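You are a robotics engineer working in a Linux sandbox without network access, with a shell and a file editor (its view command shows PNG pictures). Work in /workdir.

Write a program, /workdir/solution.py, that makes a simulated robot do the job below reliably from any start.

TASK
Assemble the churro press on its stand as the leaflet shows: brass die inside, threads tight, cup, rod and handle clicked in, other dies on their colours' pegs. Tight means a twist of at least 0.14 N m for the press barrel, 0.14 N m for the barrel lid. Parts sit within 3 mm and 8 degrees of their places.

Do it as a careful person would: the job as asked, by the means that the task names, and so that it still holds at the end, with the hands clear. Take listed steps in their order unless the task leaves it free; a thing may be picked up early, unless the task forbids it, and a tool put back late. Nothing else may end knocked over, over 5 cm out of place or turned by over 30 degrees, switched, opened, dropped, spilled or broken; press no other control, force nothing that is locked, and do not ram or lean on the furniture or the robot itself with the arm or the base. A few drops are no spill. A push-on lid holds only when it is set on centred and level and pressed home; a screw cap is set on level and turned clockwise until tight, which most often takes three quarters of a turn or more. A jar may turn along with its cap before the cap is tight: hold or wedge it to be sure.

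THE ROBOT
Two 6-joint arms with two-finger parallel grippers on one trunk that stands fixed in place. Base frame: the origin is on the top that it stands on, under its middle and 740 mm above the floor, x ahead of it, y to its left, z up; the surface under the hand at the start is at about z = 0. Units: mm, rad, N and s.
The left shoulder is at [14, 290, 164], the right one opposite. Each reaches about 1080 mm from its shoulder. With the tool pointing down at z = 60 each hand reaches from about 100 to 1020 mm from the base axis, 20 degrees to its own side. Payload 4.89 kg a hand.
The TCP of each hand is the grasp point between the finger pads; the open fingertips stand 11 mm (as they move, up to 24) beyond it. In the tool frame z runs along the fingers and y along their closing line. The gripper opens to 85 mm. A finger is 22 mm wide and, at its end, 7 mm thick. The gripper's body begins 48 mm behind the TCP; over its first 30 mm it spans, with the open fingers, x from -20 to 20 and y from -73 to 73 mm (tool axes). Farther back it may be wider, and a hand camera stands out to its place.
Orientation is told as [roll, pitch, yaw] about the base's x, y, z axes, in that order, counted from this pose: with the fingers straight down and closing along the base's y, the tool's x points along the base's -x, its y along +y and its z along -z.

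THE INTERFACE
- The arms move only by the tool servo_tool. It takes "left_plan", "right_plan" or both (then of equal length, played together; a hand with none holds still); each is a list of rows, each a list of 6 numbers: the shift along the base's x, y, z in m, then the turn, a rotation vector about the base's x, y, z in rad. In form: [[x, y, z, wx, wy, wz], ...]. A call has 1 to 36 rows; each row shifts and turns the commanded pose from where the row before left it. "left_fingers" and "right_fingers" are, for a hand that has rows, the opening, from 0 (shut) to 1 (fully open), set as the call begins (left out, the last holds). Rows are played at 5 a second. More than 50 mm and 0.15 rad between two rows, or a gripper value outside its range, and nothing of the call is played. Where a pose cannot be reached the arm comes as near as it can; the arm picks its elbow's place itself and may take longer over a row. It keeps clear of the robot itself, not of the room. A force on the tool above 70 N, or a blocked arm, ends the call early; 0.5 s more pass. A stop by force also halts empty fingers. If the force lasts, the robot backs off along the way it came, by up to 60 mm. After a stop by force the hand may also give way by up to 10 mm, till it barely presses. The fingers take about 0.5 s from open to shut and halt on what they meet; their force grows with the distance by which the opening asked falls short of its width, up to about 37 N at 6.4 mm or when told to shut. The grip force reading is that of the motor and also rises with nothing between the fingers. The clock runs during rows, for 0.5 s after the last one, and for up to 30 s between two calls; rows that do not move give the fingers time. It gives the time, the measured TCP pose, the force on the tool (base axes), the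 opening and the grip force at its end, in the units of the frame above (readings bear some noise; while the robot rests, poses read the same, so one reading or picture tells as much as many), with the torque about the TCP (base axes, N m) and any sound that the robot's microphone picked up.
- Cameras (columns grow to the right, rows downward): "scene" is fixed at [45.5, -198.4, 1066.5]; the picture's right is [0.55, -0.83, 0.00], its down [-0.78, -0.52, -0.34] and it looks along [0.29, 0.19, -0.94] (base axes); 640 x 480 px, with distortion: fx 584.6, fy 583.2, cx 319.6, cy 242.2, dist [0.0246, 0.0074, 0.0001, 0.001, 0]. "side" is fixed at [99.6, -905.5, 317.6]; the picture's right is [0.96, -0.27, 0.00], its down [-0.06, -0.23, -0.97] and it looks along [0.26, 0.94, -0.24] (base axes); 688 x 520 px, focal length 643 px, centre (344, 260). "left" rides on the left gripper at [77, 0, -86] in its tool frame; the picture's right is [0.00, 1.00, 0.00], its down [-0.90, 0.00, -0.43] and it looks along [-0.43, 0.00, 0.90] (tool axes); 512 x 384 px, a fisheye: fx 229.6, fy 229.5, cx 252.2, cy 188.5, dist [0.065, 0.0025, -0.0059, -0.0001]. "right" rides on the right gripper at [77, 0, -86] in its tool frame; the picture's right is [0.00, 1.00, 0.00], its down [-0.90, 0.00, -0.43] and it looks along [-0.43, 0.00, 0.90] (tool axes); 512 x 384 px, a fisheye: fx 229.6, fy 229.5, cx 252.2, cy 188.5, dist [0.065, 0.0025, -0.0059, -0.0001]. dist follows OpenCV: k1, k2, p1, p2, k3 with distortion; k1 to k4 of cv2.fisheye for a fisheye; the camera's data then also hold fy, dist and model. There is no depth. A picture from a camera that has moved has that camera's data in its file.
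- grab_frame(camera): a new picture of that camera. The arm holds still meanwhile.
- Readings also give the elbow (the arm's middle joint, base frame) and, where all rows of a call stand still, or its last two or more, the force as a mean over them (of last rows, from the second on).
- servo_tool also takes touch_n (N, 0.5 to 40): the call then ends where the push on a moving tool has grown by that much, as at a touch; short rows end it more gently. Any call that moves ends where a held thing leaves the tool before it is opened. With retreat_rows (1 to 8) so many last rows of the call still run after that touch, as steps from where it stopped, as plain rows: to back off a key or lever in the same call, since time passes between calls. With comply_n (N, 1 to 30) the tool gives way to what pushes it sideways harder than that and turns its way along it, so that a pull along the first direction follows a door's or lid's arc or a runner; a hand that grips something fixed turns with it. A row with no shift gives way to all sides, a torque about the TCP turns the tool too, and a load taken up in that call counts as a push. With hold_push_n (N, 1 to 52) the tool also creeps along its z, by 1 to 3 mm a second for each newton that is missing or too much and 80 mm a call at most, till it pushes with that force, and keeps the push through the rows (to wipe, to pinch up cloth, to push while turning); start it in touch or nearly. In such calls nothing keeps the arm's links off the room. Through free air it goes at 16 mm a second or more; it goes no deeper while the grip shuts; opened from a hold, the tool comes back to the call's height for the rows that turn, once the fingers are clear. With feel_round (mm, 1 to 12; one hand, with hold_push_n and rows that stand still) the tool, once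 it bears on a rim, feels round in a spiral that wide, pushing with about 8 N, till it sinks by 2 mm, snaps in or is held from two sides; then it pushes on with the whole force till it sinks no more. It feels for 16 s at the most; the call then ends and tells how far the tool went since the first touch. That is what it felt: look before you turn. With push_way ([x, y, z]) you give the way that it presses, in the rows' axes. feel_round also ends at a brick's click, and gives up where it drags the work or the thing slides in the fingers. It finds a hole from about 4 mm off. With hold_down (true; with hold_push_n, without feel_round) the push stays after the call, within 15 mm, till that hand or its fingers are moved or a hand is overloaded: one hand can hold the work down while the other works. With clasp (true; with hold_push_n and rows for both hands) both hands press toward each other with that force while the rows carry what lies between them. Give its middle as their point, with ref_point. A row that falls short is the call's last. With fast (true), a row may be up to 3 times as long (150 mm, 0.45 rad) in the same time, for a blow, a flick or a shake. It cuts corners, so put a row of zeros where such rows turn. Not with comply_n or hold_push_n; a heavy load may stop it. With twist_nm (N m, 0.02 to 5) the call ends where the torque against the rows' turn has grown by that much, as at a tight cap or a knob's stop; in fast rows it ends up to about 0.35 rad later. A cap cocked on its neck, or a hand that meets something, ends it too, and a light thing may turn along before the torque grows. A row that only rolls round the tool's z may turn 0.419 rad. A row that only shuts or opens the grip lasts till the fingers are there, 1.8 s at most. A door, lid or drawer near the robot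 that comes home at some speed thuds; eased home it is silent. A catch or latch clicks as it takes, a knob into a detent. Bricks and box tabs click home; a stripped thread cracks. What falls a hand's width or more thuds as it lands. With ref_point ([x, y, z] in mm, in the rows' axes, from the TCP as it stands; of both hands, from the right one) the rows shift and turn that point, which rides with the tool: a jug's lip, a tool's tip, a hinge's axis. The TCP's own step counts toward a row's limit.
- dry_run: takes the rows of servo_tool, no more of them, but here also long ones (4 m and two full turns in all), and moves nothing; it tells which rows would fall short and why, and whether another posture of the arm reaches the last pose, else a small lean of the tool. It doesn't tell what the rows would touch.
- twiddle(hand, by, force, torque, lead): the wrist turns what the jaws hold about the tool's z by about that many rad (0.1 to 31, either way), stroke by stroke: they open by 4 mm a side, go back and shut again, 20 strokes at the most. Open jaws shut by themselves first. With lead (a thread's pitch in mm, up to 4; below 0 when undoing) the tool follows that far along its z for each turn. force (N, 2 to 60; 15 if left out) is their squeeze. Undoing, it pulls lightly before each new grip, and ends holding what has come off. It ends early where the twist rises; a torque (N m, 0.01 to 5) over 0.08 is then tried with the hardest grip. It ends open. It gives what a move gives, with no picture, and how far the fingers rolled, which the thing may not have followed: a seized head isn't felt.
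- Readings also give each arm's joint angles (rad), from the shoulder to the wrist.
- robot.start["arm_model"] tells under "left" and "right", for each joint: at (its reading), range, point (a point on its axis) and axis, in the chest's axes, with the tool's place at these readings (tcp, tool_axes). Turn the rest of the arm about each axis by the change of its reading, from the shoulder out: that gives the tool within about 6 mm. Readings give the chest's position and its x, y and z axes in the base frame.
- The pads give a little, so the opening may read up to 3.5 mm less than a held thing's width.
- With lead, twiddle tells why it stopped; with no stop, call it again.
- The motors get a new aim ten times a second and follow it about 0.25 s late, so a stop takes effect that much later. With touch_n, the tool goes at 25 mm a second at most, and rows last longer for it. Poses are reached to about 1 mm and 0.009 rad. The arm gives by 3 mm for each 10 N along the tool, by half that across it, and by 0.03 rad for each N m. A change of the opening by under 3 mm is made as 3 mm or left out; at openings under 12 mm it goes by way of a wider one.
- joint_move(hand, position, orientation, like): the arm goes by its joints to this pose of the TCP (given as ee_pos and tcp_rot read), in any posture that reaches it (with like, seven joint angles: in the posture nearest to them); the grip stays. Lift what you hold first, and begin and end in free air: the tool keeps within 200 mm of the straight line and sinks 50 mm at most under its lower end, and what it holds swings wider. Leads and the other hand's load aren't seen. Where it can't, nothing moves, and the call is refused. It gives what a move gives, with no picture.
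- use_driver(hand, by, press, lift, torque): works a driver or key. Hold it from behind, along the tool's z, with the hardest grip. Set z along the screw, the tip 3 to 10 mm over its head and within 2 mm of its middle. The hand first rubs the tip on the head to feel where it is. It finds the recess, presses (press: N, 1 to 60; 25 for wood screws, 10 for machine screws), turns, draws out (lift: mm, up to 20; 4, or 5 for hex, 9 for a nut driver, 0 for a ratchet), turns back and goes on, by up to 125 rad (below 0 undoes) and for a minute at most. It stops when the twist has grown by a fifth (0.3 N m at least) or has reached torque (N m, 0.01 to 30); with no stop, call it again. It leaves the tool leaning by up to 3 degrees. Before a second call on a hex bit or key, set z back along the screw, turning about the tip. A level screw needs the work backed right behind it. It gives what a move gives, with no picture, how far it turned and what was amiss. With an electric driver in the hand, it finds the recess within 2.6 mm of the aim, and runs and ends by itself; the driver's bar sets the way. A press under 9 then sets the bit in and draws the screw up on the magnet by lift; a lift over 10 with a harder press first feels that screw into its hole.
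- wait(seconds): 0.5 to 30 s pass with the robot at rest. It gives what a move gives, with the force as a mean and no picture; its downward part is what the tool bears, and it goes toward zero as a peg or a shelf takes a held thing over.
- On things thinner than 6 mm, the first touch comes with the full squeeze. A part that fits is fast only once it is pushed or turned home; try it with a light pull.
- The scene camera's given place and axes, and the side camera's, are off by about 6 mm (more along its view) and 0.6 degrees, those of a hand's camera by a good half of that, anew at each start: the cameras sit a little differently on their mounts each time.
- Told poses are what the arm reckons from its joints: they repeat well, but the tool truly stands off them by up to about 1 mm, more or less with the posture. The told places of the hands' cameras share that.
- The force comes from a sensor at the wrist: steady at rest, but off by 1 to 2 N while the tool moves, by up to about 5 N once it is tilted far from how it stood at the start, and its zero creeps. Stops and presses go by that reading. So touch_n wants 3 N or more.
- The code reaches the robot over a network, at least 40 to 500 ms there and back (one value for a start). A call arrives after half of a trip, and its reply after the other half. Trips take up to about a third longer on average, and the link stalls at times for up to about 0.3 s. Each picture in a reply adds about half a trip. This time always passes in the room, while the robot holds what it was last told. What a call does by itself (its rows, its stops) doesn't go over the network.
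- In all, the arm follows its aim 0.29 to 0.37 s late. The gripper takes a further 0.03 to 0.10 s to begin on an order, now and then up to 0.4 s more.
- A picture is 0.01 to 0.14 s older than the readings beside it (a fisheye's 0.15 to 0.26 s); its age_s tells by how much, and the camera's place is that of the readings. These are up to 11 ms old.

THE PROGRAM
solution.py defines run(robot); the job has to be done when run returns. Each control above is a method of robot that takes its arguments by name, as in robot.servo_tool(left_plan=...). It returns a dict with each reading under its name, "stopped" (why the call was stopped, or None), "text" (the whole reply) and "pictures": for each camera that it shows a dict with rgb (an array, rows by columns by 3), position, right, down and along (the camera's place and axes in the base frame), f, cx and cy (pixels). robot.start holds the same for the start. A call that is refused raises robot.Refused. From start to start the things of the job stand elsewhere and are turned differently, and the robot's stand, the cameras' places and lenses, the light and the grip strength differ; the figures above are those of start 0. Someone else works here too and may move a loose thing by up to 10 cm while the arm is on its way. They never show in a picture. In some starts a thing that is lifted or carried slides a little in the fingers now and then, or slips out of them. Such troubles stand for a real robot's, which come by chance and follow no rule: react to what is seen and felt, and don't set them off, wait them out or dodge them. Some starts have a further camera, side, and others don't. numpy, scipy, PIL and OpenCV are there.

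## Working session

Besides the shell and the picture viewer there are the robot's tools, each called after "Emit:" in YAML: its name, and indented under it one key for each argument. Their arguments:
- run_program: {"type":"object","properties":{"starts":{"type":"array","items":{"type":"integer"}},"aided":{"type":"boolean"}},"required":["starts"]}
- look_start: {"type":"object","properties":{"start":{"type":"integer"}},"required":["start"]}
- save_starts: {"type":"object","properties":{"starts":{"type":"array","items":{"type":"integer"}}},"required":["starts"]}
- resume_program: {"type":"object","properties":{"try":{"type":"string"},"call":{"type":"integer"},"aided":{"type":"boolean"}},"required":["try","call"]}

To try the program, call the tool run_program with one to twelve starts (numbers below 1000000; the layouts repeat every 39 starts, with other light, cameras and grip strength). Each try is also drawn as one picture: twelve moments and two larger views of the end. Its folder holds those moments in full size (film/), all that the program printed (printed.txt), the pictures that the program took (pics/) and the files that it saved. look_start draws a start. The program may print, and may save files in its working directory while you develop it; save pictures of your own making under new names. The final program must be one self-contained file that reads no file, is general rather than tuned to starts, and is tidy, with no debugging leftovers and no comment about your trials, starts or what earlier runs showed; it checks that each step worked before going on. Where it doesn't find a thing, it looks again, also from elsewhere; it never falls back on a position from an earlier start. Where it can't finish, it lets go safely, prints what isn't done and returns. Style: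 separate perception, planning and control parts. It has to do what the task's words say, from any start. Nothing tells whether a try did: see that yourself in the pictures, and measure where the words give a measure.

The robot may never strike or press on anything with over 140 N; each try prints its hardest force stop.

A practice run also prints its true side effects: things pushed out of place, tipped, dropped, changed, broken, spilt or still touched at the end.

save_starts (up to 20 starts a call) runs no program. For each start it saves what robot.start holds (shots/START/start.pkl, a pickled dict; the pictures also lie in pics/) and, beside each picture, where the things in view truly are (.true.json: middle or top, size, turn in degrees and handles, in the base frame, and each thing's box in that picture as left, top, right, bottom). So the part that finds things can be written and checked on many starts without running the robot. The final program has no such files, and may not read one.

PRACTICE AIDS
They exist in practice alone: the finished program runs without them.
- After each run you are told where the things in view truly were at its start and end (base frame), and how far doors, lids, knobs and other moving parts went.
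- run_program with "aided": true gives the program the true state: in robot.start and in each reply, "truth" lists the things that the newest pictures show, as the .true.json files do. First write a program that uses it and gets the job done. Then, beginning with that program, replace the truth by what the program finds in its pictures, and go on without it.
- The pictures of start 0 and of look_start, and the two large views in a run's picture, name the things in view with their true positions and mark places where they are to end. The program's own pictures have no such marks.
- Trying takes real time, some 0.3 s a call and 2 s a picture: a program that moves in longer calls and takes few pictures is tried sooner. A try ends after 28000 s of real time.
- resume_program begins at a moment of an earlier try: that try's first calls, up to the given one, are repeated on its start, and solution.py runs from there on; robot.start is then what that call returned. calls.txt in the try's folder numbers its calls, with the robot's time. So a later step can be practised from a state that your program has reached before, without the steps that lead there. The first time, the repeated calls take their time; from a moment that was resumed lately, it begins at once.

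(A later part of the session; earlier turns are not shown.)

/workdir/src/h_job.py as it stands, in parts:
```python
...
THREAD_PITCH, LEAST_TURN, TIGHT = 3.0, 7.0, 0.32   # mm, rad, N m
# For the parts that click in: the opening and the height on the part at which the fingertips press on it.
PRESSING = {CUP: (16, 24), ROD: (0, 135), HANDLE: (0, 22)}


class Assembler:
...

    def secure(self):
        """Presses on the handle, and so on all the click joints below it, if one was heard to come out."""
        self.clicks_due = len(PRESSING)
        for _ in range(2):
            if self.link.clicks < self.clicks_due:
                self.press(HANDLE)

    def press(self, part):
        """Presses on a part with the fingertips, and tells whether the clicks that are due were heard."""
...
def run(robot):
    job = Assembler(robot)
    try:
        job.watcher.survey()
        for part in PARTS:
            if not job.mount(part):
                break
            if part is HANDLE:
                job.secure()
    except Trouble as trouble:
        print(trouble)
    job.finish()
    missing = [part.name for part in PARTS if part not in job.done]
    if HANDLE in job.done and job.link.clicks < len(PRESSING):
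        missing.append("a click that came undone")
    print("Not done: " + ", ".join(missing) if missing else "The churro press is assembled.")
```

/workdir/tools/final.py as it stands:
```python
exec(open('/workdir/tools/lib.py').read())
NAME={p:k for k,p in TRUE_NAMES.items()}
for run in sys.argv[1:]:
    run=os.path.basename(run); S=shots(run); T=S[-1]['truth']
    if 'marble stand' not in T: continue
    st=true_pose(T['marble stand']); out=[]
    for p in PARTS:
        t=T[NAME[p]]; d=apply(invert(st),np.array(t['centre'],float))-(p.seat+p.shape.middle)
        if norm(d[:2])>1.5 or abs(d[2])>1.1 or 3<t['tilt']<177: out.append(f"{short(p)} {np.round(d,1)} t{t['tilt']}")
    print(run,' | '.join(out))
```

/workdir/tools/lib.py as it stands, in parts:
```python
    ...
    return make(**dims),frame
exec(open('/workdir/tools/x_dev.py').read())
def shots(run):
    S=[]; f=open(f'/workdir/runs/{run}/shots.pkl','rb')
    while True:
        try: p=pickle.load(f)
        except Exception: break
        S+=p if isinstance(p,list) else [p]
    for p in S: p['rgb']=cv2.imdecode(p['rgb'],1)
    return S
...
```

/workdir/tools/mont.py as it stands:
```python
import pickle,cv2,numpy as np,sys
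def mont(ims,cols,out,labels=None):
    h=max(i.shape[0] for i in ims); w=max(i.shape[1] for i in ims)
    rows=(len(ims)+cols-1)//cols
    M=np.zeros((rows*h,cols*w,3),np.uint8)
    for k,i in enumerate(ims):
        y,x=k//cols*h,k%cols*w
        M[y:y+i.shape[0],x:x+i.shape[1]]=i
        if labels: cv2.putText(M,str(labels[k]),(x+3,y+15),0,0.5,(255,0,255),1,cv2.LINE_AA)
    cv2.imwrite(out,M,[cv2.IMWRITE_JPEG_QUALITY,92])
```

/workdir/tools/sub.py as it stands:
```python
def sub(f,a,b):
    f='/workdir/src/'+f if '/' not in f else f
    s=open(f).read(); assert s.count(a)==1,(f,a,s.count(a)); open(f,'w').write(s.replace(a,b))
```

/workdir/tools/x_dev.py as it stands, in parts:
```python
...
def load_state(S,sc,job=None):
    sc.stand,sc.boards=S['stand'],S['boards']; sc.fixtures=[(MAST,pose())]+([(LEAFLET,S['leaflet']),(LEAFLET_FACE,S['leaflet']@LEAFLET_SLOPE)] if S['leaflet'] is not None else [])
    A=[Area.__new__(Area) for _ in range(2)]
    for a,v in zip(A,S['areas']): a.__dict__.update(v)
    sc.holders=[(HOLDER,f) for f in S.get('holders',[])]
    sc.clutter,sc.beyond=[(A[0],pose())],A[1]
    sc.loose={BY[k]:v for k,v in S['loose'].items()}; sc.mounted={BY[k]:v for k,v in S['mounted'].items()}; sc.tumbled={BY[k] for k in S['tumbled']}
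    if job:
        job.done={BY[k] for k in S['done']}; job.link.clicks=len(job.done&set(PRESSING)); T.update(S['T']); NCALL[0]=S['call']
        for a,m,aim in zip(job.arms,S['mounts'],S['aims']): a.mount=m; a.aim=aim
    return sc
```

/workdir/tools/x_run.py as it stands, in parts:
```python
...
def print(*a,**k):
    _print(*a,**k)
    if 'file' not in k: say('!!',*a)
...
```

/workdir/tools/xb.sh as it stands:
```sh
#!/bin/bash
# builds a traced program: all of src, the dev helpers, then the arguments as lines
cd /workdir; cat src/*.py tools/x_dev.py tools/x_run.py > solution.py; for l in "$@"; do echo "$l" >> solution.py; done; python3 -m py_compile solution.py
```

```bash
cd /workdir; python3 tools/final.py runs/029*; for s in 61 48 49 62; do echo "--- $s"; grep -n -B7 -A6 -E '!!.*(did not close|has moved)' runs/029_start$s/trace.txt | cut -c1-190; done; grep -h -E "tighten" runs/029*/trace.txt | awk '{print $4,$(NF-2)}' | sort | uniq -c | tr '\n' ';'; grep -c pop runs/029*/trace.txt
```

```text
029_start40 
029_start44 
029_start48 
029_start49 
029_start57 
029_start61 
029_start62 
029_start63 
029_start64 
029_start65 
029_start66 green [ 1.2 -1.2  1. ] t0 | red [ 0.4 -1.5  1. ] t0
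029_start67 
--- 61
49- 211    395 twist_about True -5.40 roll 1.03 z 144.5 right F[-0.1 -0.9  0.7] tw -0.26 w 49.5 
50- 226    416 tighten True roll 0.87 right F[0.4 0.1 0.2] tw 0.41 w 49.3 
51- 230    422 screw true off [0. 0. 0.] tilt 0 
52- 230    422 ===== piston cpu 72
53- 240    437 locate piston 0.62 at [ 532. -412.    5.] d[ 0.9  0.3 -0.2] tilt 14.9/15 
54- 240    437 plan_fetch seat True n 285 right w 19 lean 15/0 tcp [ 0.   0.  40.4] 
55- 244    445 confirm True right d[ 0.8  0.3 -0.2] tilt 14.9/15 
56: 251    457 !! piston: the fingers did not close on it
57- 260    470 missed ['piston'] 
58- 266    480 locate piston 0.73 at [ 568. -474.    0.] d[ 0.8 -0.3  0. ] tilt 0.0/0 
59- 266    480 plan_fetch seat True n 172 right w 19 lean 0/0 tcp [ 0.   0.  40.4] 
60- 270    486 confirm True right d[ 0.6 -0.3  0. ] tilt 0.0/0 
61- 275    495 grip right F[0.3 0.5 0.6] tw -0.02 w 18.7 off [ 0.5  0.5 -0.3] 
62- 281    505 find_held plan d[ 0.5  0.2 -0.4] tilt 0.2/0 
--- 48
93- 412    784 hover True lean 0 true off [ 0.  0. 57.] tilt 1 
94- 414    791 touch True right F[ 0.  -0.1  0.8] tw 0.00 w 24.9 foot 156.4 
95- 419    798 is_seated True true off [0. 0. 0.] tilt 0 
96- 419    798 ===== cross handle cpu 106
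97- 427    811 locate cross handle 0.65 at [ 313. -291.    8.] d[0.  0.7 0. ] tilt 0.0/0 yaw -0.4 
98- 427    811 plan_fetch seat True n 44 right w 24 lean 0/0 tcp [ 0.   0.  26.1] 
99- 431    819 confirm True right d[0.3 0.5 0. ] tilt 0.0/0 yaw -0.4 
100: 438    831 !! cross handle: the fingers did not close on it
101- 445    841 missed ['cross handle'] 
102- 451    851 locate cross handle 0.68 at [ 391. -304.    8.] d[ 0.3 -0.3  0. ] tilt 0.0/0 yaw -0.2 
103- 451    851 plan_fetch seat True n 22 right w 24 lean 0/0 tcp [ 0.   0.  26.1] 
104- 455    858 confirm True right d[ 0.  -0.1  0. ] tilt 0.0/0 yaw -0.2 
105- 460    867 grip right F[ 0.3 -0.3  1. ] tw 0.01 w 24.1 off [0.2 0.2 0.3] 
106- 468    879 find_held plan d[0.1 0.3 0.2] tilt 0.1/0 yaw 0.1 
--- 49
16- 112    225    heard snap
17- 112    225 push_home 1 left F[-8.5  7.8 38.6] tw 0.09 w 16.9 
18- 113    227 press True nozzle cup true off [0. 0. 0.] tilt 0 
19- 113    227 ===== brass die cpu 72
20- 123    243 locate brass die 0.64 at [424. 264.   8.] d[-0.5 -0.6  0. ] tilt 0.0/0 
21- 123    243 plan_fetch seat True n 28 left w 40.3 lean 0/0 tcp [ 0.   0.  29.6] 
22- 129    254 confirm True left d[-0.9 -0.4  0. ] tilt 0.0/0 
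23: 136    267 !! brass die: the fingers did not close on it
24- 145    280 missed ['brass die'] 
25- 151    290 locate brass die 0.65 at [401. 316.   8.] d[-0.1 -0.8  0. ] tilt 0.0/0 
26- 151    290 plan_fetch seat True n 35 left w 40.3 lean 0/0 tcp [ 0.   0.  29.6] 
27- 155    295 confirm True left d[-0.2 -0.8  0. ] tilt 0.0/0 
28- 160    305 grip left F[-0.5 -0.2 -0.2] tw -0.01 w 40.0 off [-0.1 -0.3 -0.6] 
29- 167    314 find_held plan d[-0.5 -0.1  0.6] tilt 0.4/0 
--- 62
1-  58    116 survey d[0.4 0.1] yaw -0.2 boards 2 fix 3 | cup 0.55 1.1/0.0/t0 | brass 0.43 0.2/-0.6/t-2 | barrel 0.65 0.3/-0.6/t1 | piston 0.57 0.2/0.0/t0 | rod 0.48 0.5/-0.5/t0 | lid 0.52 1
2-  58    116 ===== nozzle cup cpu 56
3-  65    154 locate nozzle cup 0.60 at [447. 254.   8.] d[-0.6  0.6  0. ] tilt 0.0/0 yaw 0.4 
4-  65    154 plan_fetch seat True n 368 left w 58 lean 0/0 tcp [ 0.  0. 32.] 
5-  69    163 confirm False left d[ 65.4 -37.4   0. ] tilt 0.0/0 yaw 5.4 
6:  69    163 !! nozzle cup: it has moved
7-  76    174 missed ['nozzle cup'] 
8-  82    186 locate nozzle cup 0.62 at [381. 292.   8.] d[-0.6  0.5  0. ] tilt 0.0/0 yaw 3.0 
9-  82    186 plan_fetch seat True n 329 left w 58 lean 0/0 tcp [ 0.  0. 30.] 
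10-  86    195 confirm True left d[-0.2  0.7  0. ] tilt 0.0/0 yaw 3.0 
11-  91    205 grip left F[-0.1  0.1  0.4] tw 0.02 w 57.9 off [ 0.7 -0.3  0.8] 
12-  93    208 check_foot d[ 0.6  0.5 -0.4] tilt 0.1/0 yaw 0.0 
      1 True 0.33;      2 True 0.34;      1 True 0.35;      2 True 0.36;      1 True 0.37;      2 True 0.39;      1 True 0.40;      1 True 0.41;      1 True 0.42;      1 True 0.47;      2 True 0.50;      3 True 0.51;      1 True 0.53;      2 True 0.54;      1 True 0.56;      1 True 0.57;      1 True 0.71;runs/029_start40/trace.txt:1
runs/029_start44/trace.txt:1
runs/029_start48/trace.txt:1
runs/029_start49/trace.txt:0
runs/029_start57/trace.txt:1
runs/029_start61/trace.txt:1
runs/029_start62/trace.txt:2
runs/029_start63/trace.txt:3
runs/029_start64/trace.txt:1
runs/029_start65/trace.txt:2
runs/029_start66/trace.txt:2
runs/029_start67/trace.txt:1
```

```bash
cd /workdir; for s in 40 44 48 57 61 62 63 64 65 66 67; do echo "--- $s"; grep -E "=====|heard|tighten|press (True|False)" runs/029_start$s/trace.txt | awk '{printf "%s ", ($3=="=====")? "\n  [" $4 " " $5 "]" : $1 ":" $3 "-" $4 $5}' | grep -E "pop|handle"; done
```

```text
--- 40
  [press barrel] 194:heard-pop 197:heard-snap 216:tighten-Trueroll 
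  [cross handle] 448:heard-snap 
--- 44
  [press barrel] 172:heard-pop 174:heard-snap 220:tighten-Trueroll 
  [cross handle] 446:heard-snap 
--- 48
  [press barrel] 172:heard-pop 173:heard-snap 222:tighten-Trueroll 
  [cross handle] 478:heard-snap 
--- 57
  [press barrel] 175:heard-pop 176:heard-snap 215:tighten-Trueroll 
  [cross handle] 447:heard-snap 
--- 61
  [press barrel] 179:heard-pop 180:heard-snap 226:tighten-Trueroll 
  [cross handle] 471:heard-snap 
--- 62
  [press barrel] 200:heard-pop 203:heard-snap 227:tighten-Trueroll 
  [barrel lid] 383:heard-pop 428:tighten-Trueroll 
  [cross handle] 498:heard-snap 520:heard-snap 521:press-Truecross 
--- 63
  [press barrel] 223:heard-pop 228:heard-snap 244:heard-pop 247:heard-snap 277:tighten-Trueroll 
  [barrel lid] 389:heard-pop 390:heard-snap 436:tighten-Trueroll 
  [cross handle] 527:heard-snap 
--- 64
  [press barrel] 176:heard-pop 223:tighten-Trueroll 
  [cross handle] 443:heard-snap 465:heard-snap 466:press-Truecross 
--- 65
  [press barrel] 169:heard-pop 171:heard-snap 214:tighten-Trueroll 
  [barrel lid] 320:heard-pop 368:tighten-Trueroll 
  [cross handle] 443:heard-snap 463:heard-snap 464:press-Truecross 
--- 66
  [press barrel] 167:heard-pop 168:heard-snap 221:tighten-Trueroll 
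  [barrel lid] 351:heard-pop 386:tighten-Trueroll 
  [cross handle] 458:heard-snap 479:heard-snap 480:press-Truecross 
--- 67
  [press barrel] 172:heard-pop 173:heard-snap 222:tighten-Trueroll 
  [cross handle] 446:heard-snap 
```

```bash
cd /workdir; sed -n '/===== press barrel/,/===== piston/p' runs/029_start64/trace.txt | cut -c1-170; awk '$1>=168 && $1<=200' runs/029_start64/rows.txt | cut -c1-230; echo; sed -n '/===== barrel lid/,/===== buffer/p' runs/029_start65/trace.txt | cut -c1-170; awk '$1>=314 && $1<=324' runs/029_start65/rows.txt | cut -c1-230
```

```text
 150    303 ===== press barrel cpu 63
 156    313 locate press barrel 0.65 at [ 418. -318.   39.] d[-0.   0.3  0.2] tilt 94.8/94 
 156    313 plan_fetch seat True n 37 right w 50.4 lean 45/50 tcp [ 6.9 -0.  66.6] [4s]
 161    328 confirm True right d[0.2 0.5 0.2] tilt 94.8/94 
 166    338 grip right F[-0.3 -0.1 -0.1] tw -0.06 w 49.7 off [-0.5 -0.1  0.1] 
 172    347 find_held plan d[ 0.1  0.5 -0.4] tilt 0.4/1 
 172    347 check_press d[0.7 0.9] yaw -0.2 
 174    351 hover True lean 50 true off [ 2.  0. 25.] tilt 1 
 176    355    heard pop
 176    355 touch True right F[-0.8  0.5 -2.4] tw 0.02 w 49.7 foot 47.2 
 177    358 nestle [240.6 -97.5] right F[-0.3  0.7  7.8] tw -0.01 w 49.7 foot 46.4 
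 188    380 check_press d[-0.3  0.5] yaw -0.2 
 193    390 grip right F[ 0.8 -0.2 -0.2] tw 0.00 w 49.7 off [-0.7  0.4 -0. ] 
 195    400 twist_about False -5.40 roll -2.69 z 147.5 right F[ 0.8 -0.8  3. ] tw 0.02 w 49.7 
 203    427 twist_about False -5.40 roll -2.70 z 144.8 right F[0.2 0.  4.2] tw 0.06 w 50.4 
 210    450 twist_about True -5.40 roll 1.02 z 144.5 right F[0.1 1.3 0.3] tw -0.26 w 50.4 
 223    470 tighten True roll 0.88 right F[0.4 0.1 0.3] tw 0.56 w 50.4 
 227    477 screw true off [0. 0. 1.] tilt 0 
 227    477 ===== piston cpu 72
170 342.6 r 2  [471.6, -357.3, 115.3] [-0.005, 0.784, -0.635] F [0.7, 1.2, -1.0] T [-0.1, 0.0, 0.07] w 49.7   
171 346.9 r 17  [238.0, -97.9, 136.9] [-0.002, -0.864, -1.257] F [0.6, 0.3, -2.6] T [-0.13, 0.04, -0.05] w 49.7   
173 349.7 r 2  [238.2, -97.1, 134.4] [-0.005, -0.871, -1.253] F [0.9, 0.2, -2.6] T [-0.11, 0.08, -0.09] w 49.7   
174 351.1 r 2  [240.4, -98.4, 130.0] [0.007, -0.875, -1.272] F [0.1, 0.0, -2.4] T [-0.08, 0.01, 0.01] w 49.7   
175 352.5 r 2  [240.3, -98.4, 130.0] [0.007, -0.875, -1.272] F [0.3, 0.0, -2.6] T [-0.09, 0.02, 0.0] w 49.7   
176 355.1 r 11 {'touch_n': 4.0} [240.2, -98.1, 113.4] [0.006, -0.873, -1.271] F [-0.5, 0.5, -5.0] T [-0.1, 0.04, 0.02] w 49.7 stopped in row 9 (right hand): the force on the tool changed by as much as was asked; the  pop 
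177 358.1 r 10 {'hold_push_n': 6, 'push_way': [0, 0, -1], 'comply_n': 1} [240.6, -97.5, 112.6] [-0.002, -0.875, -1.263] F [0.0, 0.7, 5.2] T [-0.09, -0.04, -0.01] w 49.7   
178 359.7 r 3  [239.7, -97.5, 112.8] [0.003, -0.875, -1.267] F [0.8, 0.3, -0.5] T [-0.11, -0.08, 0.01] w 49.7   
179 361.5 r 3 {'right_fingers': 0.6988235294117647} [239.6, -97.5, 112.7] [0.002, -0.875, -1.267] F [0.0, 0.3, -1.0] T [-0.13, 0.01, 0.02] w 59.8   
180 362.9 r 2  [239.6, -97.5, 112.7] [0.002, -0.875, -1.267] F [0.0, 0.6, -0.9] T [-0.15, 0.02, 0.01] w 59.8   
181 364.7 r 4 {'touch_n': 8} [236.8, -89.1, 120.3] [0.002, -0.875, -1.267] F [0.8, 0.3, -0.7] T [-0.1, 0.07, -0.08] w 59.8   
182 366.7 r 5  [226.4, -53.3, 151.3] [0.002, -0.875, -1.267] F [0.5, 0.0, -1.0] T [-0.11, 0.01, -0.05] w 59.8   
183 368.5 r 3 {'right_fingers': 0.7576470588235295} [226.4, -53.3, 151.2] [0.002, -0.875, -1.267] F [0.5, 0.1, -1.1] T [-0.14, 0.01, -0.05] w 64.8   
185 370.3 r 2  [226.1, -53.3, 196.6] [0.004, -0.873, -1.267] F [0.2, -0.1, -0.9] T [-0.09, 0.03, -0.01] w 64.8   
186 378.5 r 36  [240.5, -103.6, 210.8] [0.021, 0.01, -3.032] F [1.1, 0.8, -0.4] T [-0.09, 0.18, 0.0] w 64.8   
187 380.1 r 3  [240.7, -104.8, 211.0] [-0.005, 0.005, -2.911] F [1.1, 0.4, 0.1] T [-0.02, 0.17, -0.01] w 64.8   
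189 382.3 r 3  [240.6, -106.0, 190.5] [-0.005, 0.005, -2.913] F [0.5, 0.1, 1.0] T [0.05, 0.07, 0.03] w 64.8   
190 383.7 r 2  [242.3, -104.1, 184.8] [0.002, -0.005, -2.913] F [0.5, 0.1, 0.6] T [0.02, 0.09, 0.02] w 64.8   
191 385.1 r 2  [242.3, -104.1, 184.7] [0.0, -0.005, -2.913] F [0.4, 0.2, 0.7] T [0.01, 0.08, 0.03] w 64.8   
192 388.2 r 11 {'touch_n': 5} [240.8, -104.1, 149.5] [-0.002, 0.0, -2.906] F [1.2, 0.3, 0.7] T [-0.01, 0.17, 0.03] w 64.8   
193 390.0 r 3 {'right_fingers': 0.0} [241.0, -104.1, 150.0] [-0.003, 0.001, -2.906] F [1.2, 0.0, 0.5] T [0.04, 0.16, 0.03] w 49.7   
194 398.2 r 36 {'hold_push_n': 4, 'push_way': [0, 0, -1], 'twist_nm': 0.2} [240.8, -104.1, 147.7] [0.004, 0.004, -1.607] F [2.9, 0.0, 2.8] T [0.0, 0.01, 0.04] w 49.7   
195 399.8 r 3 {'hold_push_n': 4, 'push_way': [0, 0, -1], 'twist_nm': 0.2} [241.1, -104.1, 147.5] [0.001, 0.005, -2.021] F [1.2, -0.6, 3.7] T [0.06, 0.05, 0.05] w 49.7   
196 401.4 r 3  [241.1, -104.1, 147.5] [0.001, 0.005, -2.019] F [0.9, -0.2, 0.9] T [0.04, 0.08, 0.02] w 49.7   
197 403.1 r 3 {'right_fingers': 0.7105882352941176} [241.1, -104.1, 147.5] [0.001, 0.005, -2.019] F [0.4, 0.2, 0.4] T [0.01, 0.05, 0.02] w 61.2   
198 411.3 r 36  [241.1, -104.0, 146.6] [-0.005, -0.005, 2.597] F [0.6, 0.1, 0.1] T [0.04, 0.1, 0.02] w 61.2   
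199 413.9 r 8  [241.1, -104.4, 147.0] [-0.003, -0.005, -2.915] F [1.1, 0.2, -0.3] T [0.01, 0.16, 0.02] w 61.2   
200 415.2 r 2  [241.1, -104.4, 147.0] [-0.003, -0.005, -2.915] F [1.0, 0.3, -0.4] T [0.0, 0.15, 0.01] w 61.2   

 292    610 ===== barrel lid cpu 85
 300    624 locate barrel lid 0.72 at [ 350. -397.    8.] d[ 0.8  0.2 -0.5] tilt 0.0/0 
 300    624 plan_fetch seat True n 292 right w 59 lean 0/0 tcp [ 0.   0.  21.3] 
 304    633 confirm True right d[ 0.9  0.2 -0.5] tilt 0.0/0 
 309    643 grip right F[0.6 0.  0.2] tw 0.01 w 58.0 off [-0.2  0.  -0.2] 
 316    654 find_held plan d[0.1 1.3 0.5] tilt 0.3/0 
 316    654 check_press d[1.1 0.9] yaw -0.1 
 318    658 hover True lean 0 true off [ 2.   0.  73.5] tilt 1 
 320    666    heard pop
 320    666 touch True right F[-0.7  0.3  0.6] tw 0.00 w 58.0 foot 145.6 
 329    686 check_press d[0.9 0.8] yaw 0.1 
 334    697 grip right F[ 0.5 -1.9  2.7] tw -0.01 w 58.8 off [0.4 0.3 0.4] 
 336    706 twist_about False -5.40 roll -2.70 z 165.3 right F[-0.9 -0.8  3.1] tw 0.01 w 58.8 
 344    734 twist_about False -5.40 roll -2.69 z 162.6 right F[-0.9  1.5  5.8] tw 0.03 w 58.0 
 351    756 twist_about True -5.40 roll 1.06 z 161.9 right F[ 0.1 -1.   0.4] tw -0.15 w 58.5 
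 368    783 tighten True roll 0.88 right F[ 0.3 -0.5  0. ] tw 0.54 w 58.5 
 372    790 screw true off [0.  0.  0.5] tilt 0 
 372    790 ===== buffer ring cpu 90
314 651.9 r 15  [343.3, -71.5, 285.4] [0.005, 0.005, -1.962] F [0.0, -0.5, -1.7] T [0.06, -0.02, -0.01] w 58.0   
315 653.7 r 4  [344.0, -71.8, 240.1] [0.005, 0.005, -1.962] F [0.2, -0.2, -1.2] T [0.02, 0.02, 0.01] w 58.0   
317 656.3 r 2  [343.7, -71.6, 238.2] [0.005, 0.005, -1.962] F [0.0, -0.1, -0.7] T [0.02, 0.0, 0.01] w 58.0   
318 657.8 r 2  [344.6, -71.0, 233.7] [-0.003, 0.008, -1.953] F [0.0, -0.4, -0.9] T [0.05, 0.0, 0.0] w 58.0   
319 659.2 r 2  [344.5, -71.0, 233.7] [-0.003, 0.008, -1.953] F [-0.1, -0.3, -0.8] T [0.04, -0.03, 0.0] w 58.0   
320 665.9 r 31 {'touch_n': 4.0} [344.1, -71.0, 166.7] [-0.003, 0.008, -1.953] F [-0.8, 0.0, -0.2] T [0.03, 0.03, 0.0] w 58.0 stopped in row 29 (right hand): the force on the tool changed by as much as was asked; the pop 
321 667.9 r 3 {'right_fingers': 0.8} [344.2, -71.1, 166.7] [-0.003, 0.008, -1.953] F [0.3, -0.1, -0.7] T [0.01, 0.03, 0.0] w 68.5   
322 669.3 r 2  [344.2, -71.1, 166.7] [-0.003, 0.008, -1.953] F [0.1, -0.2, -0.7] T [0.03, 0.01, 0.0] w 68.5   
323 671.1 r 4 {'touch_n': 8} [344.2, -71.7, 178.6] [-0.003, 0.008, -1.953] F [-0.3, -0.3, -1.2] T [0.04, -0.06, -0.02] w 68.5   
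324 673.3 r 5  [344.2, -71.9, 226.9] [-0.003, 0.008, -1.953] F [0.2, -0.2, -0.9] T [0.02, 0.02, -0.01] w 68.5   
```

```bash
cd /workdir; cat > /tmp/t.py <<'EOF'
exec(open('/workdir/tools/lib.py').read())
for run in ['029_start62','029_start64','029_start65','029_start66']:
    last=None
    for p in shots(run):
        T=p['truth']
        if p['part'] in ('piston','piston rod','barrel lid','buffer ring','cross handle','black die'):
            z=[T[k]['centre'][2] for k in ('nozzle cup','brass churro die','press barrel','piston','piston rod','barrel lid')]
            if z!=last: print(run,p['call'],p['part'],p['tag'],z)
            last=z
EOF
python3 /tmp/t.py; grep -h "twist_about True" -A1 runs/029*/trace.txt | grep -v '^--' | cut -c1-120 | paste - - | awk '{print $5,$7,"tw",$(NF-13),"|",$0}' | cut -c1-10,30-250 | head -30
```

```text
029_start62 236 piston close_views [34.0, 50.0, 94.0, 21.0, 76.0, 15.0]
029_start62 300 piston pick [34.0, 50.0, 94.0, 51.0, 76.0, 15.0]
029_start62 305 piston hover [34.0, 50.0, 94.0, 176.0, 76.0, 15.0]
029_start62 317 piston rod close_views [34.0, 50.0, 94.0, 70.0, 76.0, 15.0]
029_start62 331 piston rod pick [34.0, 50.0, 94.0, 70.0, 105.0, 15.0]
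029_start62 336 piston rod hover [34.0, 50.0, 94.0, 70.0, 231.0, 15.0]
029_start62 359 barrel lid close_views [34.0, 50.0, 94.0, 70.0, 139.0, 15.0]
029_start62 373 barrel lid pick [34.0, 50.0, 94.0, 70.0, 139.0, 44.0]
029_start62 378 barrel lid hover [34.0, 50.0, 94.0, 70.0, 139.0, 229.0]
029_start62 390 barrel lid screw [34.0, 50.0, 94.0, 70.0, 139.0, 154.0]
029_start62 437 buffer ring close_views [34.0, 50.0, 94.0, 70.0, 139.0, 148.0]
029_start64 232 piston close_views [35.0, 51.0, 95.0, 21.0, 76.0, 17.0]
029_start64 248 piston pick [35.0, 51.0, 95.0, 50.0, 76.0, 17.0]
029_start64 253 piston hover [35.0, 51.0, 95.0, 176.0, 76.0, 17.0]
029_start64 265 piston rod close_views [35.0, 51.0, 95.0, 71.0, 76.0, 17.0]
029_start64 279 piston rod pick [35.0, 51.0, 95.0, 71.0, 105.0, 17.0]
029_start64 284 piston rod hover [35.0, 51.0, 95.0, 71.0, 231.0, 17.0]
029_start64 305 barrel lid close_views [34.0, 50.0, 94.0, 70.0, 140.0, 17.0]
029_start64 319 barrel lid pick [34.0, 50.0, 94.0, 70.0, 140.0, 47.0]
029_start64 324 barrel lid hover [34.0, 50.0, 94.0, 70.0, 140.0, 229.0]
029_start64 336 barrel lid screw [34.0, 50.0, 94.0, 70.0, 140.0, 154.0]
029_start64 383 buffer ring close_views [34.0, 50.0, 94.0, 70.0, 140.0, 148.0]
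029_start64 473 black die close_views [34.0, 50.0, 94.0, 70.0, 139.0, 148.0]
029_start65 223 piston close_views [34.0, 50.0, 94.0, 18.0, 76.0, 17.0]
029_start65 239 piston pick [34.0, 50.0, 94.0, 48.0, 76.0, 17.0]
029_start65 244 piston hover [34.0, 50.0, 94.0, 176.0, 76.0, 17.0]
029_start65 256 piston rod close_views [34.0, 50.0, 94.0, 70.0, 76.0, 17.0]
029_start65 270 piston rod pick [34.0, 50.0, 94.0, 70.0, 105.0, 17.0]
029_start65 275 piston rod hover [34.0, 50.0, 94.0, 70.0, 229.0, 17.0]
029_start65 297 barrel lid close_views [34.0, 50.0, 94.0, 70.0, 139.0, 17.0]
029_start65 311 barrel lid pick [34.0, 50.0, 94.0, 70.0, 139.0, 47.0]
029_start65 316 barrel lid hover [34.0, 50.0, 94.0, 70.0, 139.0, 227.0]
029_start65 329 barrel lid screw [34.0, 50.0, 94.0, 70.0, 139.0, 154.0]
029_start65 377 buffer ring close_views [34.0, 50.0, 94.0, 70.0, 139.0, 148.0]
029_start66 232 piston close_views [34.0, 50.0, 94.0, 21.0, 76.0, 14.0]
029_start66 250 piston pick [34.0, 50.0, 94.0, 51.0, 76.0, 14.0]
029_start66 255 piston hover [34.0, 50.0, 94.0, 176.0, 76.0, 14.0]
029_start66 267 piston rod close_views [34.0, 50.0, 94.0, 70.0, 76.0, 14.0]
029_start66 281 piston rod pick [34.0, 50.0, 94.0, 70.0, 105.0, 14.0]
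029_start66 286 piston rod hover [34.0, 50.0, 94.0, 70.0, 229.0, 14.0]
029_start66 311 barrel lid close_views [34.0, 50.0, 94.0, 70.0, 139.0, 14.0]
029_start66 325 barrel lid pick [34.0, 50.0, 94.0, 70.0, 139.0, 44.0]
029_start66 330 barrel lid hover [34.0, 50.0, 94.0, 70.0, 139.0, 227.0]
029_start66 345 barrel lid screw [34.0, 50.0, 94.0, 70.0, 139.0, 154.0]
029_start66 398 buffer ring close_views [34.0, 50.0, 94.0, 70.0, 139.0, 148.0]
-5.40 0.7727 twist_about True -5.40 roll 0.77 z 144.2 right F[0.5 0.5 1.1] tw -0.22 w 50.3 	 216    450 tighten True roll 0.63 right F[-0.7 -0.6  0.3] tw 0.40 w 50.3 
-5.40 1.0350 twist_about True -5.40 roll 1.03 z 161.6 right F[-0.4  1.   0.2] tw -0.21 w 58.5 	 376    779 tighten True roll 0.84 right F[ 0.4  0.7 -1.1] tw 0.54 w 58.1 
-5.40 1.0591 twist_about True -5.40 roll 1.05 z 144.8 right F[0.8 1.5 1.5] tw -0.23 w 50.4 	 220    412 tighten True roll 0.89 right F[-0.2 -0.7  0.1] tw 0.47 w 50.4 
-5.40 1.0082 twist_about True -5.40 roll 1.00 z 160.8 right F[-0.9 -0.1  1.2] tw -0.26 w 58.0 	 375    696 tighten True roll 0.89 right F[ 0.4 -0.3  0.5] tw 0.39 w 58.0 
-5.40 1.0508 twist_about True -5.40 roll 1.05 z 143.1 left F[-0.4  0.6  1.5] tw -0.25 w 49.9 	 222    434 tighten True roll 0.86 left F[-1.2 -0.6  0.3] tw 0.71 w 49.9 
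-5.40 1.0404 twist_about True -5.40 roll 1.04 z 161.8 left F[1.1 1.2 0.7] tw -0.25 w 58.3 	 380    732 tighten True roll 0.84 left F[ 0.2 -0.2 -0.1] tw 0.51 w 58.0 
-5.40 1.05   471 twist_about True -5.40 roll 1.05 z 144.1 right F[-0.5 -0.1  0.3] tw -0.18 w 49.7 	 256    492 tighten True roll 0.90 right F[ 0.5 -0.6  0. ] tw 0.50 w 49.7 
-5.40 1.0655 twist_about True -5.40 roll 1.06 z 161.5 right F[ 0.3 -0.8  0.4] tw -0.17 w 58.8 	 407    777 tighten True roll 0.90 right F[ 0.8 -0.3  0.3] tw 0.51 w 58.8 
-5.40 1.0591 twist_about True -5.40 roll 1.05 z 144.5 left F[-0.5 -0.9  0.5] tw -0.24 w 49.6 	 215    400 tighten True roll 0.98 left F[-0.4  0.3 -0.6] tw 0.35 w 49.6 
-5.40 1.0660 twist_about True -5.40 roll 1.06 z 161.1 left F[ 0.5 -0.1 -0.3] tw -0.24 w 57.9 	 373    678 tighten True roll 0.92 left F[-0.4 -0.7  1. ] tw 0.37 w 57.9 
-5.40 1.0395 twist_about True -5.40 roll 1.03 z 144.5 right F[-0.1 -0.9  0.7] tw -0.26 w 49.5 	 226    416 tighten True roll 0.87 right F[0.4 0.1 0.2] tw 0.41 w 49.3 
-5.40 0.9622 twist_about True -5.40 roll 0.96 z 161.5 right F[-0.6 -0.3  0.4] tw -0.21 w 58.7 	 399    733 tighten True roll 0.88 right F[-0.3 -0.6  0.8] tw 0.34 w 58.7 
-5.40 1.0066 twist_about True -5.40 roll 1.00 z 143.5 right F[ 0.8 -0.2  1.6] tw -0.26 w 50.6 	 227    486 tighten True roll 0.87 right F[ 0.7 -0.6  0.9] tw 0.42 w 50.6 
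-5.40 1.0783 twist_about True -5.40 roll 1.07 z 160.8 right F[1.1 0.  1.2] tw -0.08 w 57.9 	 428    910 tighten True roll 0.90 right F[ 0.6 -0.9  0.3] tw 0.50 w 57.9 
-5.40 1.0611 twist_about True -5.40 roll 1.06 z 142.5 left F[0.  0.3 0.4] tw -0.22 w 50.4 	 277    534 tighten True roll 0.89 left F[0.3 0.3 0.1] tw 0.36 w 50.4 
-5.40 1.0395 twist_about True -5.40 roll 1.03 z 160.0 left F[-0.4  0.3  0.9] tw -0.24 w 58.4 	 436    815 tighten True roll 0.87 left F[-0.6 -0.4  0.1] tw 0.36 w 58.0 
-5.40 1.0250 twist_about True -5.40 roll 1.02 z 144.5 right F[0.1 1.3 0.3] tw -0.26 w 50.4 	 223    470 tighten True roll 0.88 right F[0.4 0.1 0.3] tw 0.56 w 50.4 
-5.40 1.0348 twist_about True -5.40 roll 1.03 z 161.7 right F[0.2 0.7 0.4] tw -0.25 w 58.8 	 374    772 tighten True roll 0.87 right F[ 0.6 -0.3 -0.3] tw 0.53 w 58.8 
-5.40 1.0338 twist_about True -5.40 roll 1.03 z 142.7 right F[-1.7  0.5  0.5] tw -0.26 w 49.5 	 214    458 tighten True roll 0.89 right F[ 0.  -0.3  0.7] tw 0.51 w 49.5 
-5.40 1.06   756 twist_about True -5.40 roll 1.06 z 161.9 right F[ 0.1 -1.   0.4] tw -0.15 w 58.5 	 368    783 tighten True roll 0.88 right F[ 0.3 -0.5  0. ] tw 0.54 w 58.5 
-5.40 1.1177 twist_about True -5.40 roll 1.11 z 143.8 left F[0.6 0.5 0.4] tw -0.20 w 50.5 	 221    405 tighten True roll 0.89 left F[ 0.1  0.  -0.8] tw 0.57 w 50.5 
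-5.40 1.0574 twist_about True -5.40 roll 1.05 z 161.3 left F[-0.2  0.3  1.8] tw -0.09 w 58.0 	 386    699 tighten True roll 0.85 left F[-0.2  0.1  0.9] tw 0.33 w 58.0 
-5.40 1.0800 twist_about True -5.40 roll 1.08 z 143.9 right F[-0.2  0.1  0.7] tw -0.22 w 49.5 	 222    427 tighten True roll 0.88 right F[-0.2  0.1  0.3] tw 0.39 w 49.2 
-5.40 1.0979 twist_about True -5.40 roll 1.09 z 161.9 right F[0.7 0.9 1. ] tw -0.21 w 57.9 	 374    708 tighten True roll 0.88 right F[0.4 0.2 0.4] tw 0.34 w 57.9 
```

```bash
cd /workdir; cat > /tmp/e2.py <<'EOF'
exec(open('/workdir/tools/sub.py').read())
sub('h_job.py','''# For the parts that click in: the opening and the height on the part at which the fingertips press on it.
PRESSING = {CUP: (16, 24), ROD: (0, 135), HANDLE: (0, 22)}
''','''# The opening, and the height on a part, at which the fingertips can press on it.
PRESSING = {CUP: (16, 24), BARREL: (40, 110), ROD: (0, 135), LID: (30, 17), HANDLE: (0, 22)}
''')
sub('h_job.py','''    def secure(self):
        """Presses on the handle, and so on all the click joints below it, if one was heard to come out."""
        self.clicks_due = len(PRESSING)
        for _ in range(2):
            if self.link.clicks < self.clicks_due:
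                self.press(HANDLE)
''','''    def open_joints(self):
        """How many of the click joints that were made have been heard to come out again."""
        return max(sum(part.joint == "snap" for part in self.done) - self.link.clicks, 0)

    def secure(self, part):
        """Presses on the topmost part, and so on the click joints below it, if one of them has come out."""
        for _ in range(3 if part is HANDLE else 1):
            if part in PRESSING and self.open_joints():
                self.clicks_due = self.link.clicks + self.open_joints()
                try:
                    self.press(part)
                except Trouble as trouble:
                    print(f"{part.name}: {trouble}")
''')
sub('h_job.py','''            if part is HANDLE:
                job.secure()
''','''            job.secure(part)
''')
sub('h_job.py','''    if HANDLE in job.done and job.link.clicks < len(PRESSING):
''','''    if job.open_joints():
''')
sub('/workdir/tools/x_dev.py',"job.link.clicks=len(job.done&set(PRESSING))","job.link.clicks=sum(p.joint=='snap' for p in job.done)")
EOF
python3 /tmp/e2.py
cat > solution.py <<'EOF'
def run(robot):
    for k in range(24):
        r=robot.servo_tool(right_plan=[[0,0,0,0,0,-0.012],[0]*6,[0]*6])
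        print(k,r['right_tcp_rot'][2],r['right_wrist_torque'][2],r.get('heard'),r['stopped'])
EOF
```

```text
(no output)
```

Emit:
resume_program:
  try: "029_start64"
  call: 223
  aided: true

```text
start 64: the program ran to its end; ended at 509 s after 24 calls; force stops 0; side effects: cp barrel is still touched; picture: runs/030_start64/film.png
truly, at the start (base frame, mm): marble stand middle [241.0, -105.0, 19.0], turned 33.0 degrees; red churro die middle [141.0, 183.0, 7.0], turned 46.0 degrees; green churro die middle [305.0, 197.0, 15.0], turned 56.0 degrees; blue churro die middle [282.0, 363.0, 15.0], turned -147.0 degrees; black churro die middle [325.0, 295.0, 15.0], turned -90.0 degrees; brass churro die middle [419.0, 180.0, 15.0], turned 82.0 degrees; piston middle [297.0, -458.0, 21.0], turned -69.0 degrees; buffer ring middle [360.0, -367.0, 16.0], turned -110.0 degrees; nozzle cup middle [425.0, 305.0, 23.0], turned -90.0 degrees; press barrel middle [462.0, -351.0, 34.0], turned -99.0 degrees; piston rod middle [425.0, -438.0, 76.0], turned -90.0 degrees; barrel lid middle [430.0, -247.0, 17.0], turned 63.0 degrees; cross handle middle [230.0, -362.0, 19.0], turned -90.0 degrees; churro press leaflet middle [601.0, -31.0, 133.0], turned -86.0 degrees; churro press board middle [325.0, 285.0, 4.0], turned -90.0 degrees
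truly, at the end (base frame, mm): marble stand middle [241.0, -105.0, 19.0], turned 32.0 degrees; red churro die middle [141.0, 183.0, 7.0], turned 46.0 degrees; green churro die middle [305.0, 197.0, 15.0], turned 56.0 degrees; blue churro die middle [282.0, 363.0, 15.0], turned -147.0 degrees; black churro die middle [325.0, 295.0, 15.0], turned -90.0 degrees; brass churro die middle [242.0, -105.0, 51.0], turned 38.0 degrees; piston middle [297.0, -458.0, 21.0], turned -69.0 degrees; buffer ring middle [360.0, -366.0, 16.0], turned -110.0 degrees; nozzle cup middle [241.0, -105.0, 35.0], turned -151.0 degrees; press barrel middle [241.0, -105.0, 95.0], turned 114.0 degrees; piston rod middle [425.0, -438.0, 76.0], turned -90.0 degrees; barrel lid middle [430.0, -247.0, 17.0], turned 63.0 degrees; cross handle middle [230.0, -362.0, 19.0], turned -90.0 degrees; churro press board middle [330.0, -362.0, 10.0], turned -90.0 degrees; yellow t-shirt middle [608.0, 385.0, 36.0], its own corners (two of the hem, then the upper outer ends) [[529.0, 380.0, 5.0], [601.0, 389.0, 5.0], [657.0, 286.0, 5.0], [553.0, 461.0, 5.0]], the middle of its top edge [692.0, 363.0, 9.0], 20% lying open; washing basin middle [605.0, 375.0, 30.0], turned -90.0 degrees
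0 1.574 0.59 None None
1 1.557 0.55 None None
2 1.545 0.48 None None
3 1.532 0.5 None None
4 1.518 0.47 None None
5 1.501 0.34 None None
6 1.492 0.33 None None
7 1.475 0.25 None None
8 1.464 0.29 None None
9 1.456 0.3 None None
10 1.454 0.56 None None
11 1.44 0.74 None None
12 1.435 0.81 None None
13 1.421 0.73 None None
14 1.415 1.04 None None
15 1.405 1.11 None None
16 1.393 1.05 None None
17 1.381 1.14 None None
18 1.365 0.95 None None
19 1.354 1.01 None None
20 1.341 1.02 None None
21 1.33 0.99 None None
22 1.316 1.01 None None
23 1.3 0.85 None None
```

```bash
cd /workdir; tools/xb.sh "STOP='buffer ring'"
```

```text
(no output)
```

Emit:
run_program:
  starts: [64,65,66]
  aided: true

```text
start 64: the program ran to its end; ended at 837 s after 417 calls; force stops 0; side effects: none; picture: runs/031_start64/film.png
truly, at the start (base frame, mm): marble stand middle [241.0, -105.0, 19.0], turned 33.0 degrees; red churro die middle [141.0, 183.0, 7.0], turned 46.0 degrees; green churro die middle [305.0, 197.0, 15.0], turned 56.0 degrees; blue churro die middle [282.0, 363.0, 15.0], turned -147.0 degrees; black churro die middle [325.0, 295.0, 15.0], turned -90.0 degrees; brass churro die middle [419.0, 180.0, 15.0], turned 82.0 degrees; piston middle [297.0, -458.0, 21.0], turned -69.0 degrees; buffer ring middle [360.0, -367.0, 16.0], turned -110.0 degrees; nozzle cup middle [425.0, 305.0, 23.0], turned -90.0 degrees; press barrel middle [462.0, -351.0, 34.0], turned -99.0 degrees; piston rod middle [425.0, -438.0, 76.0], turned -90.0 degrees; barrel lid middle [430.0, -247.0, 17.0], turned 63.0 degrees; cross handle middle [230.0, -362.0, 19.0], turned -90.0 degrees; churro press leaflet middle [601.0, -31.0, 133.0], turned -86.0 degrees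; churro press board middle [325.0, 285.0, 4.0], turned -90.0 degrees
truly, at the end (base frame, mm): marble stand middle [241.0, -105.0, 19.0], turned 33.0 degrees; red churro die middle [141.0, 183.0, 7.0], turned 46.0 degrees; green churro die middle [305.0, 197.0, 15.0], turned 56.0 degrees; blue churro die middle [282.0, 363.0, 15.0], turned -147.0 degrees; black churro die middle [325.0, 295.0, 15.0], turned -90.0 degrees; brass churro die middle [241.0, -105.0, 50.0], turned 39.0 degrees; piston middle [241.0, -105.0, 70.0], turned 23.0 degrees; buffer ring middle [241.0, -104.0, 164.0], turned -62.0 degrees; nozzle cup middle [241.0, -105.0, 34.0], turned -148.0 degrees; press barrel middle [241.0, -105.0, 94.0], turned 116.0 degrees; piston rod middle [241.0, -105.0, 139.0], turned -27.0 degrees; barrel lid middle [241.0, -105.0, 148.0], turned 96.0 degrees; cross handle middle [230.0, -362.0, 19.0], turned -90.0 degrees; yellow t-shirt middle [608.0, 385.0, 36.0], its own corners (two of the hem, then the upper outer ends) [[529.0, 380.0, 5.0], [601.0, 389.0, 5.0], [657.0, 286.0, 5.0], [553.0, 461.0, 5.0]], the middle of its top edge [692.0, 363.0, 9.0], 20% lying open; churro press board middle [330.0, -362.0, 10.0], turned -90.0 degrees; washing basin middle [605.0, 375.0, 30.0], turned -90.0 degrees
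stop for today
Not done: cross handle, black die, blue die, green die, red die

start 65: the program ran to its end; ended at 857 s after 411 calls; force stops 0; side effects: none; picture: runs/031_start65/film.png
truly, at the start (base frame, mm): marble stand middle [343.0, -72.0, 19.0], turned -97.0 degrees; red churro die middle [293.0, 190.0, 15.0], turned -173.0 degrees; green churro die middle [359.0, 153.0, 15.0], turned 127.0 degrees; blue churro die middle [330.0, 319.0, 15.0], turned 176.0 degrees; black churro die middle [297.0, 255.0, 15.0], turned -150.0 degrees; brass churro die middle [466.0, 156.0, 15.0], turned -86.0 degrees; piston middle [372.0, -538.0, 18.0], turned -122.0 degrees; buffer ring middle [493.0, -435.0, 16.0], turned 43.0 degrees; nozzle cup middle [479.0, 257.0, 23.0], turned -90.0 degrees; press barrel middle [522.0, -551.0, 27.0], turned -80.0 degrees; piston rod middle [448.0, -481.0, 76.0], turned -88.0 degrees; barrel lid middle [349.0, -397.0, 17.0], turned 27.0 degrees; cross handle middle [223.0, -299.0, 19.0], turned -11.0 degrees; churro press leaflet middle [635.0, -121.0, 133.0], turned -90.0 degrees; churro press board middle [350.0, -410.0, 10.0], turned -88.0 degrees; churro press board middle [380.0, 236.0, 4.0], turned -90.0 degrees
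truly, at the end (base frame, mm): marble stand middle [343.0, -72.0, 19.0], turned -97.0 degrees; red churro die middle [293.0, 190.0, 15.0], turned -173.0 degrees; green churro die middle [359.0, 153.0, 15.0], turned 127.0 degrees; blue churro die middle [330.0, 319.0, 15.0], turned 176.0 degrees; black churro die middle [297.0, 255.0, 15.0], turned -150.0 degrees; brass churro die middle [343.0, -72.0, 50.0], turned -125.0 degrees; piston middle [344.0, -72.0, 70.0], turned -53.0 degrees; buffer ring middle [344.0, -72.0, 164.0], turned 97.0 degrees; nozzle cup middle [343.0, -72.0, 34.0], turned -97.0 degrees; press barrel middle [343.0, -72.0, 94.0], turned -142.0 degrees; piston rod middle [344.0, -72.0, 139.0], turned -19.0 degrees; barrel lid middle [343.0, -72.0, 148.0], turned 79.0 degrees; cross handle middle [223.0, -299.0, 19.0], turned -11.0 degrees; churro press board middle [350.0, -410.0, 10.0], turned -88.0 degrees; yellow t-shirt middle [673.0, 318.0, 36.0], its own corners (two of the hem, then the upper outer ends) [[594.0, 312.0, 5.0], [666.0, 322.0, 5.0], [723.0, 220.0, 5.0], [617.0, 394.0, 5.0]], the middle of its top edge [757.0, 297.0, 9.0], 20% lying open; churro press board middle [380.0, 236.0, 4.0], turned -90.0 degrees
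stop for today
Not done: cross handle, black die, blue die, green die, red die

start 66: the program ran to its end; ended at 772 s after 436 calls; force stops 0; side effects: none; picture: runs/031_start66/film.png
truly, at the start (base frame, mm): marble stand middle [287.0, 88.0, 19.0], turned 164.0 degrees; red churro die middle [176.0, 304.0, 15.0], turned -134.0 degrees; green churro die middle [265.0, 277.0, 15.0], turned 147.0 degrees; blue churro die middle [222.0, 380.0, 15.0], turned 78.0 degrees; black churro die middle [272.0, 479.0, 15.0], turned 63.0 degrees; brass churro die middle [381.0, 259.0, 13.0], turned 160.0 degrees; piston middle [347.0, -361.0, 21.0], turned -33.0 degrees; buffer ring middle [332.0, -293.0, 16.0], turned 11.0 degrees; nozzle cup middle [408.0, 401.0, 23.0], turned -92.0 degrees; press barrel middle [434.0, -210.0, 35.0], turned 86.0 degrees; piston rod middle [401.0, -358.0, 76.0], turned -94.0 degrees; barrel lid middle [472.0, -303.0, 14.0], turned -78.0 degrees; cross handle middle [205.0, -166.0, 19.0], turned -120.0 degrees; churro press leaflet middle [615.0, 33.0, 133.0], turned -85.0 degrees; yellow t-shirt middle [618.0, 502.0, 36.0], its own corners (two of the hem, then the upper outer ends) [[539.0, 497.0, 5.0], [610.0, 506.0, 5.0], [667.0, 403.0, 5.0], [563.0, 579.0, 5.0]], the middle of its top edge [701.0, 480.0, 9.0], 21% lying open; washing basin middle [614.0, 493.0, 30.0], turned -90.0 degrees
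truly, at the end (base frame, mm): marble stand middle [287.0, 88.0, 19.0], turned 164.0 degrees; red churro die middle [176.0, 304.0, 15.0], turned -134.0 degrees; green churro die middle [265.0, 277.0, 15.0], turned 147.0 degrees; blue churro die middle [222.0, 380.0, 15.0], turned 78.0 degrees; black churro die middle [272.0, 479.0, 15.0], turned 63.0 degrees; brass churro die middle [287.0, 88.0, 50.0], turned 142.0 degrees; piston middle [286.0, 88.0, 70.0], turned 22.0 degrees; buffer ring middle [286.0, 87.0, 164.0], turned 70.0 degrees; nozzle cup middle [287.0, 88.0, 34.0], turned -108.0 degrees; press barrel middle [287.0, 88.0, 94.0], turned -97.0 degrees; piston rod middle [286.0, 88.0, 139.0], turned -31.0 degrees; barrel lid middle [287.0, 88.0, 148.0], turned -20.0 degrees; cross handle middle [205.0, -166.0, 19.0], turned -120.0 degrees; yellow t-shirt middle [618.0, 502.0, 36.0], its own corners (two of the hem, then the upper outer ends) [[539.0, 497.0, 5.0], [610.0, 506.0, 5.0], [667.0, 403.0, 5.0], [563.0, 579.0, 5.0]], the middle of its top edge [701.0, 480.0, 9.0], 21% lying open; washing basin middle [614.0, 493.0, 30.0], turned -90.0 degrees; churro press board middle [308.0, 385.0, 4.0], turned -92.0 degrees
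stop for today
Not done: cross handle, black die, blue die, green die, red die
```

```bash
cd /workdir; for s in 64 65 66; do echo "--- $s"; grep -E "=====|heard|tighten|press (True|False)|push_home|!!" runs/031_start$s/trace.txt | cut -c1-130; done
```

```text
--- 64
  58    104 ===== nozzle cup cpu 45
 105    211    heard snap
 105    211 push_home 1 left F[-3.7  6.4 16.4] tw 0.00 w 15.7 
 106    213 press True nozzle cup true off [0. 0. 0.] tilt 0 
 106    213 ===== brass die cpu 52
 148    289 ===== press barrel cpu 55
 174    341    heard pop
 175    343    heard snap
 225    459 tighten True roll 0.87 right F[0.3 1.  0.8] tw 0.40 w 50.4 
 229    466 ===== piston cpu 64
 260    522    heard thud
 263    528 ===== piston rod cpu 68
 298    597    heard snap
 298    597 push_home 2 right F[-1.3 -2.  20.5] tw 0.00 w 11.9 foot 71.2 
 305    609 ===== barrel lid cpu 74
 379    768 tighten True roll 0.89 right F[ 0.4 -0.1  0.7] tw 0.50 w 58.8 
 383    774 ===== buffer ring cpu 79
 415    832 !! stop for today
 417    837 !! Not done: cross handle, black die, blue die, green die, red die
--- 65
  58    110 ===== nozzle cup cpu 47
 105    216    heard snap
 105    216 push_home 1 left F[-4.4  5.2 25.2] tw 0.00 w 16.8 
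 106    218 press True nozzle cup true off [0. 0. 0.] tilt 0 
 106    218 ===== brass die cpu 53
 139    274 ===== press barrel cpu 56
 186    375    heard pop
 190    389    heard snap
 219    460 tighten True roll 0.88 right F[ 0.3 -0.1  0. ] tw 0.45 w 50.5 
 223    467 ===== piston cpu 65
 257    531 ===== piston rod cpu 70
 290    601    heard snap
 290    601 push_home 2 right F[-1.7 -0.2 18.2] tw 0.00 w 11.5 foot 73.4 
 296    611 ===== barrel lid cpu 75
 372    783 tighten True roll 0.87 right F[ 0.2 -0.2  0.6] tw 0.51 w 58.8 
 376    790 ===== buffer ring cpu 80
 409    852 !! stop for today
 411    857 !! Not done: cross handle, black die, blue die, green die, red die
--- 66
  58     93 ===== nozzle cup cpu 52
 112    201    heard snap
 112    201 push_home 1 left F[-5.5  5.1 23.1] tw 0.07 w 15.9 
 113    203 press True nozzle cup true off [0. 0. 0.] tilt 0 
 113    203 ===== brass die cpu 57
 146    250 ===== press barrel cpu 61
 175    304    heard pop
 179    309    heard snap
 225    408 tighten True roll 0.89 left F[-0.2 -0.2  0.7] tw 0.45 w 50.5 
 229    414 ===== piston cpu 73
 267    474 ===== piston rod cpu 77
 303    536    heard snap
 303    536 push_home 2 right F[-0.9 -1.7 21.5] tw 0.00 w 11.9 foot 70.9 
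 310    546 ===== barrel lid cpu 82
 395    707 tighten True roll 0.86 left F[-0.3 -0.1  0.4] tw 0.41 w 58.0 
 399    713 ===== buffer ring cpu 90
 434    768 !! stop for today
 436    772 !! Not done: cross handle, black die, blue die, green die, red die
```

```bash
cd /workdir; tools/xb.sh "RESUME='/workdir/runs/029_start64/state_piston.pkl'" "def run(robot):
    job=Assembler(robot); job.watcher.survey(); job.link.clicks-=1; J['part']=BARREL; job.secure(BARREL); print(job.open_joints()); job.finish()"
```

```text
(no output)
```

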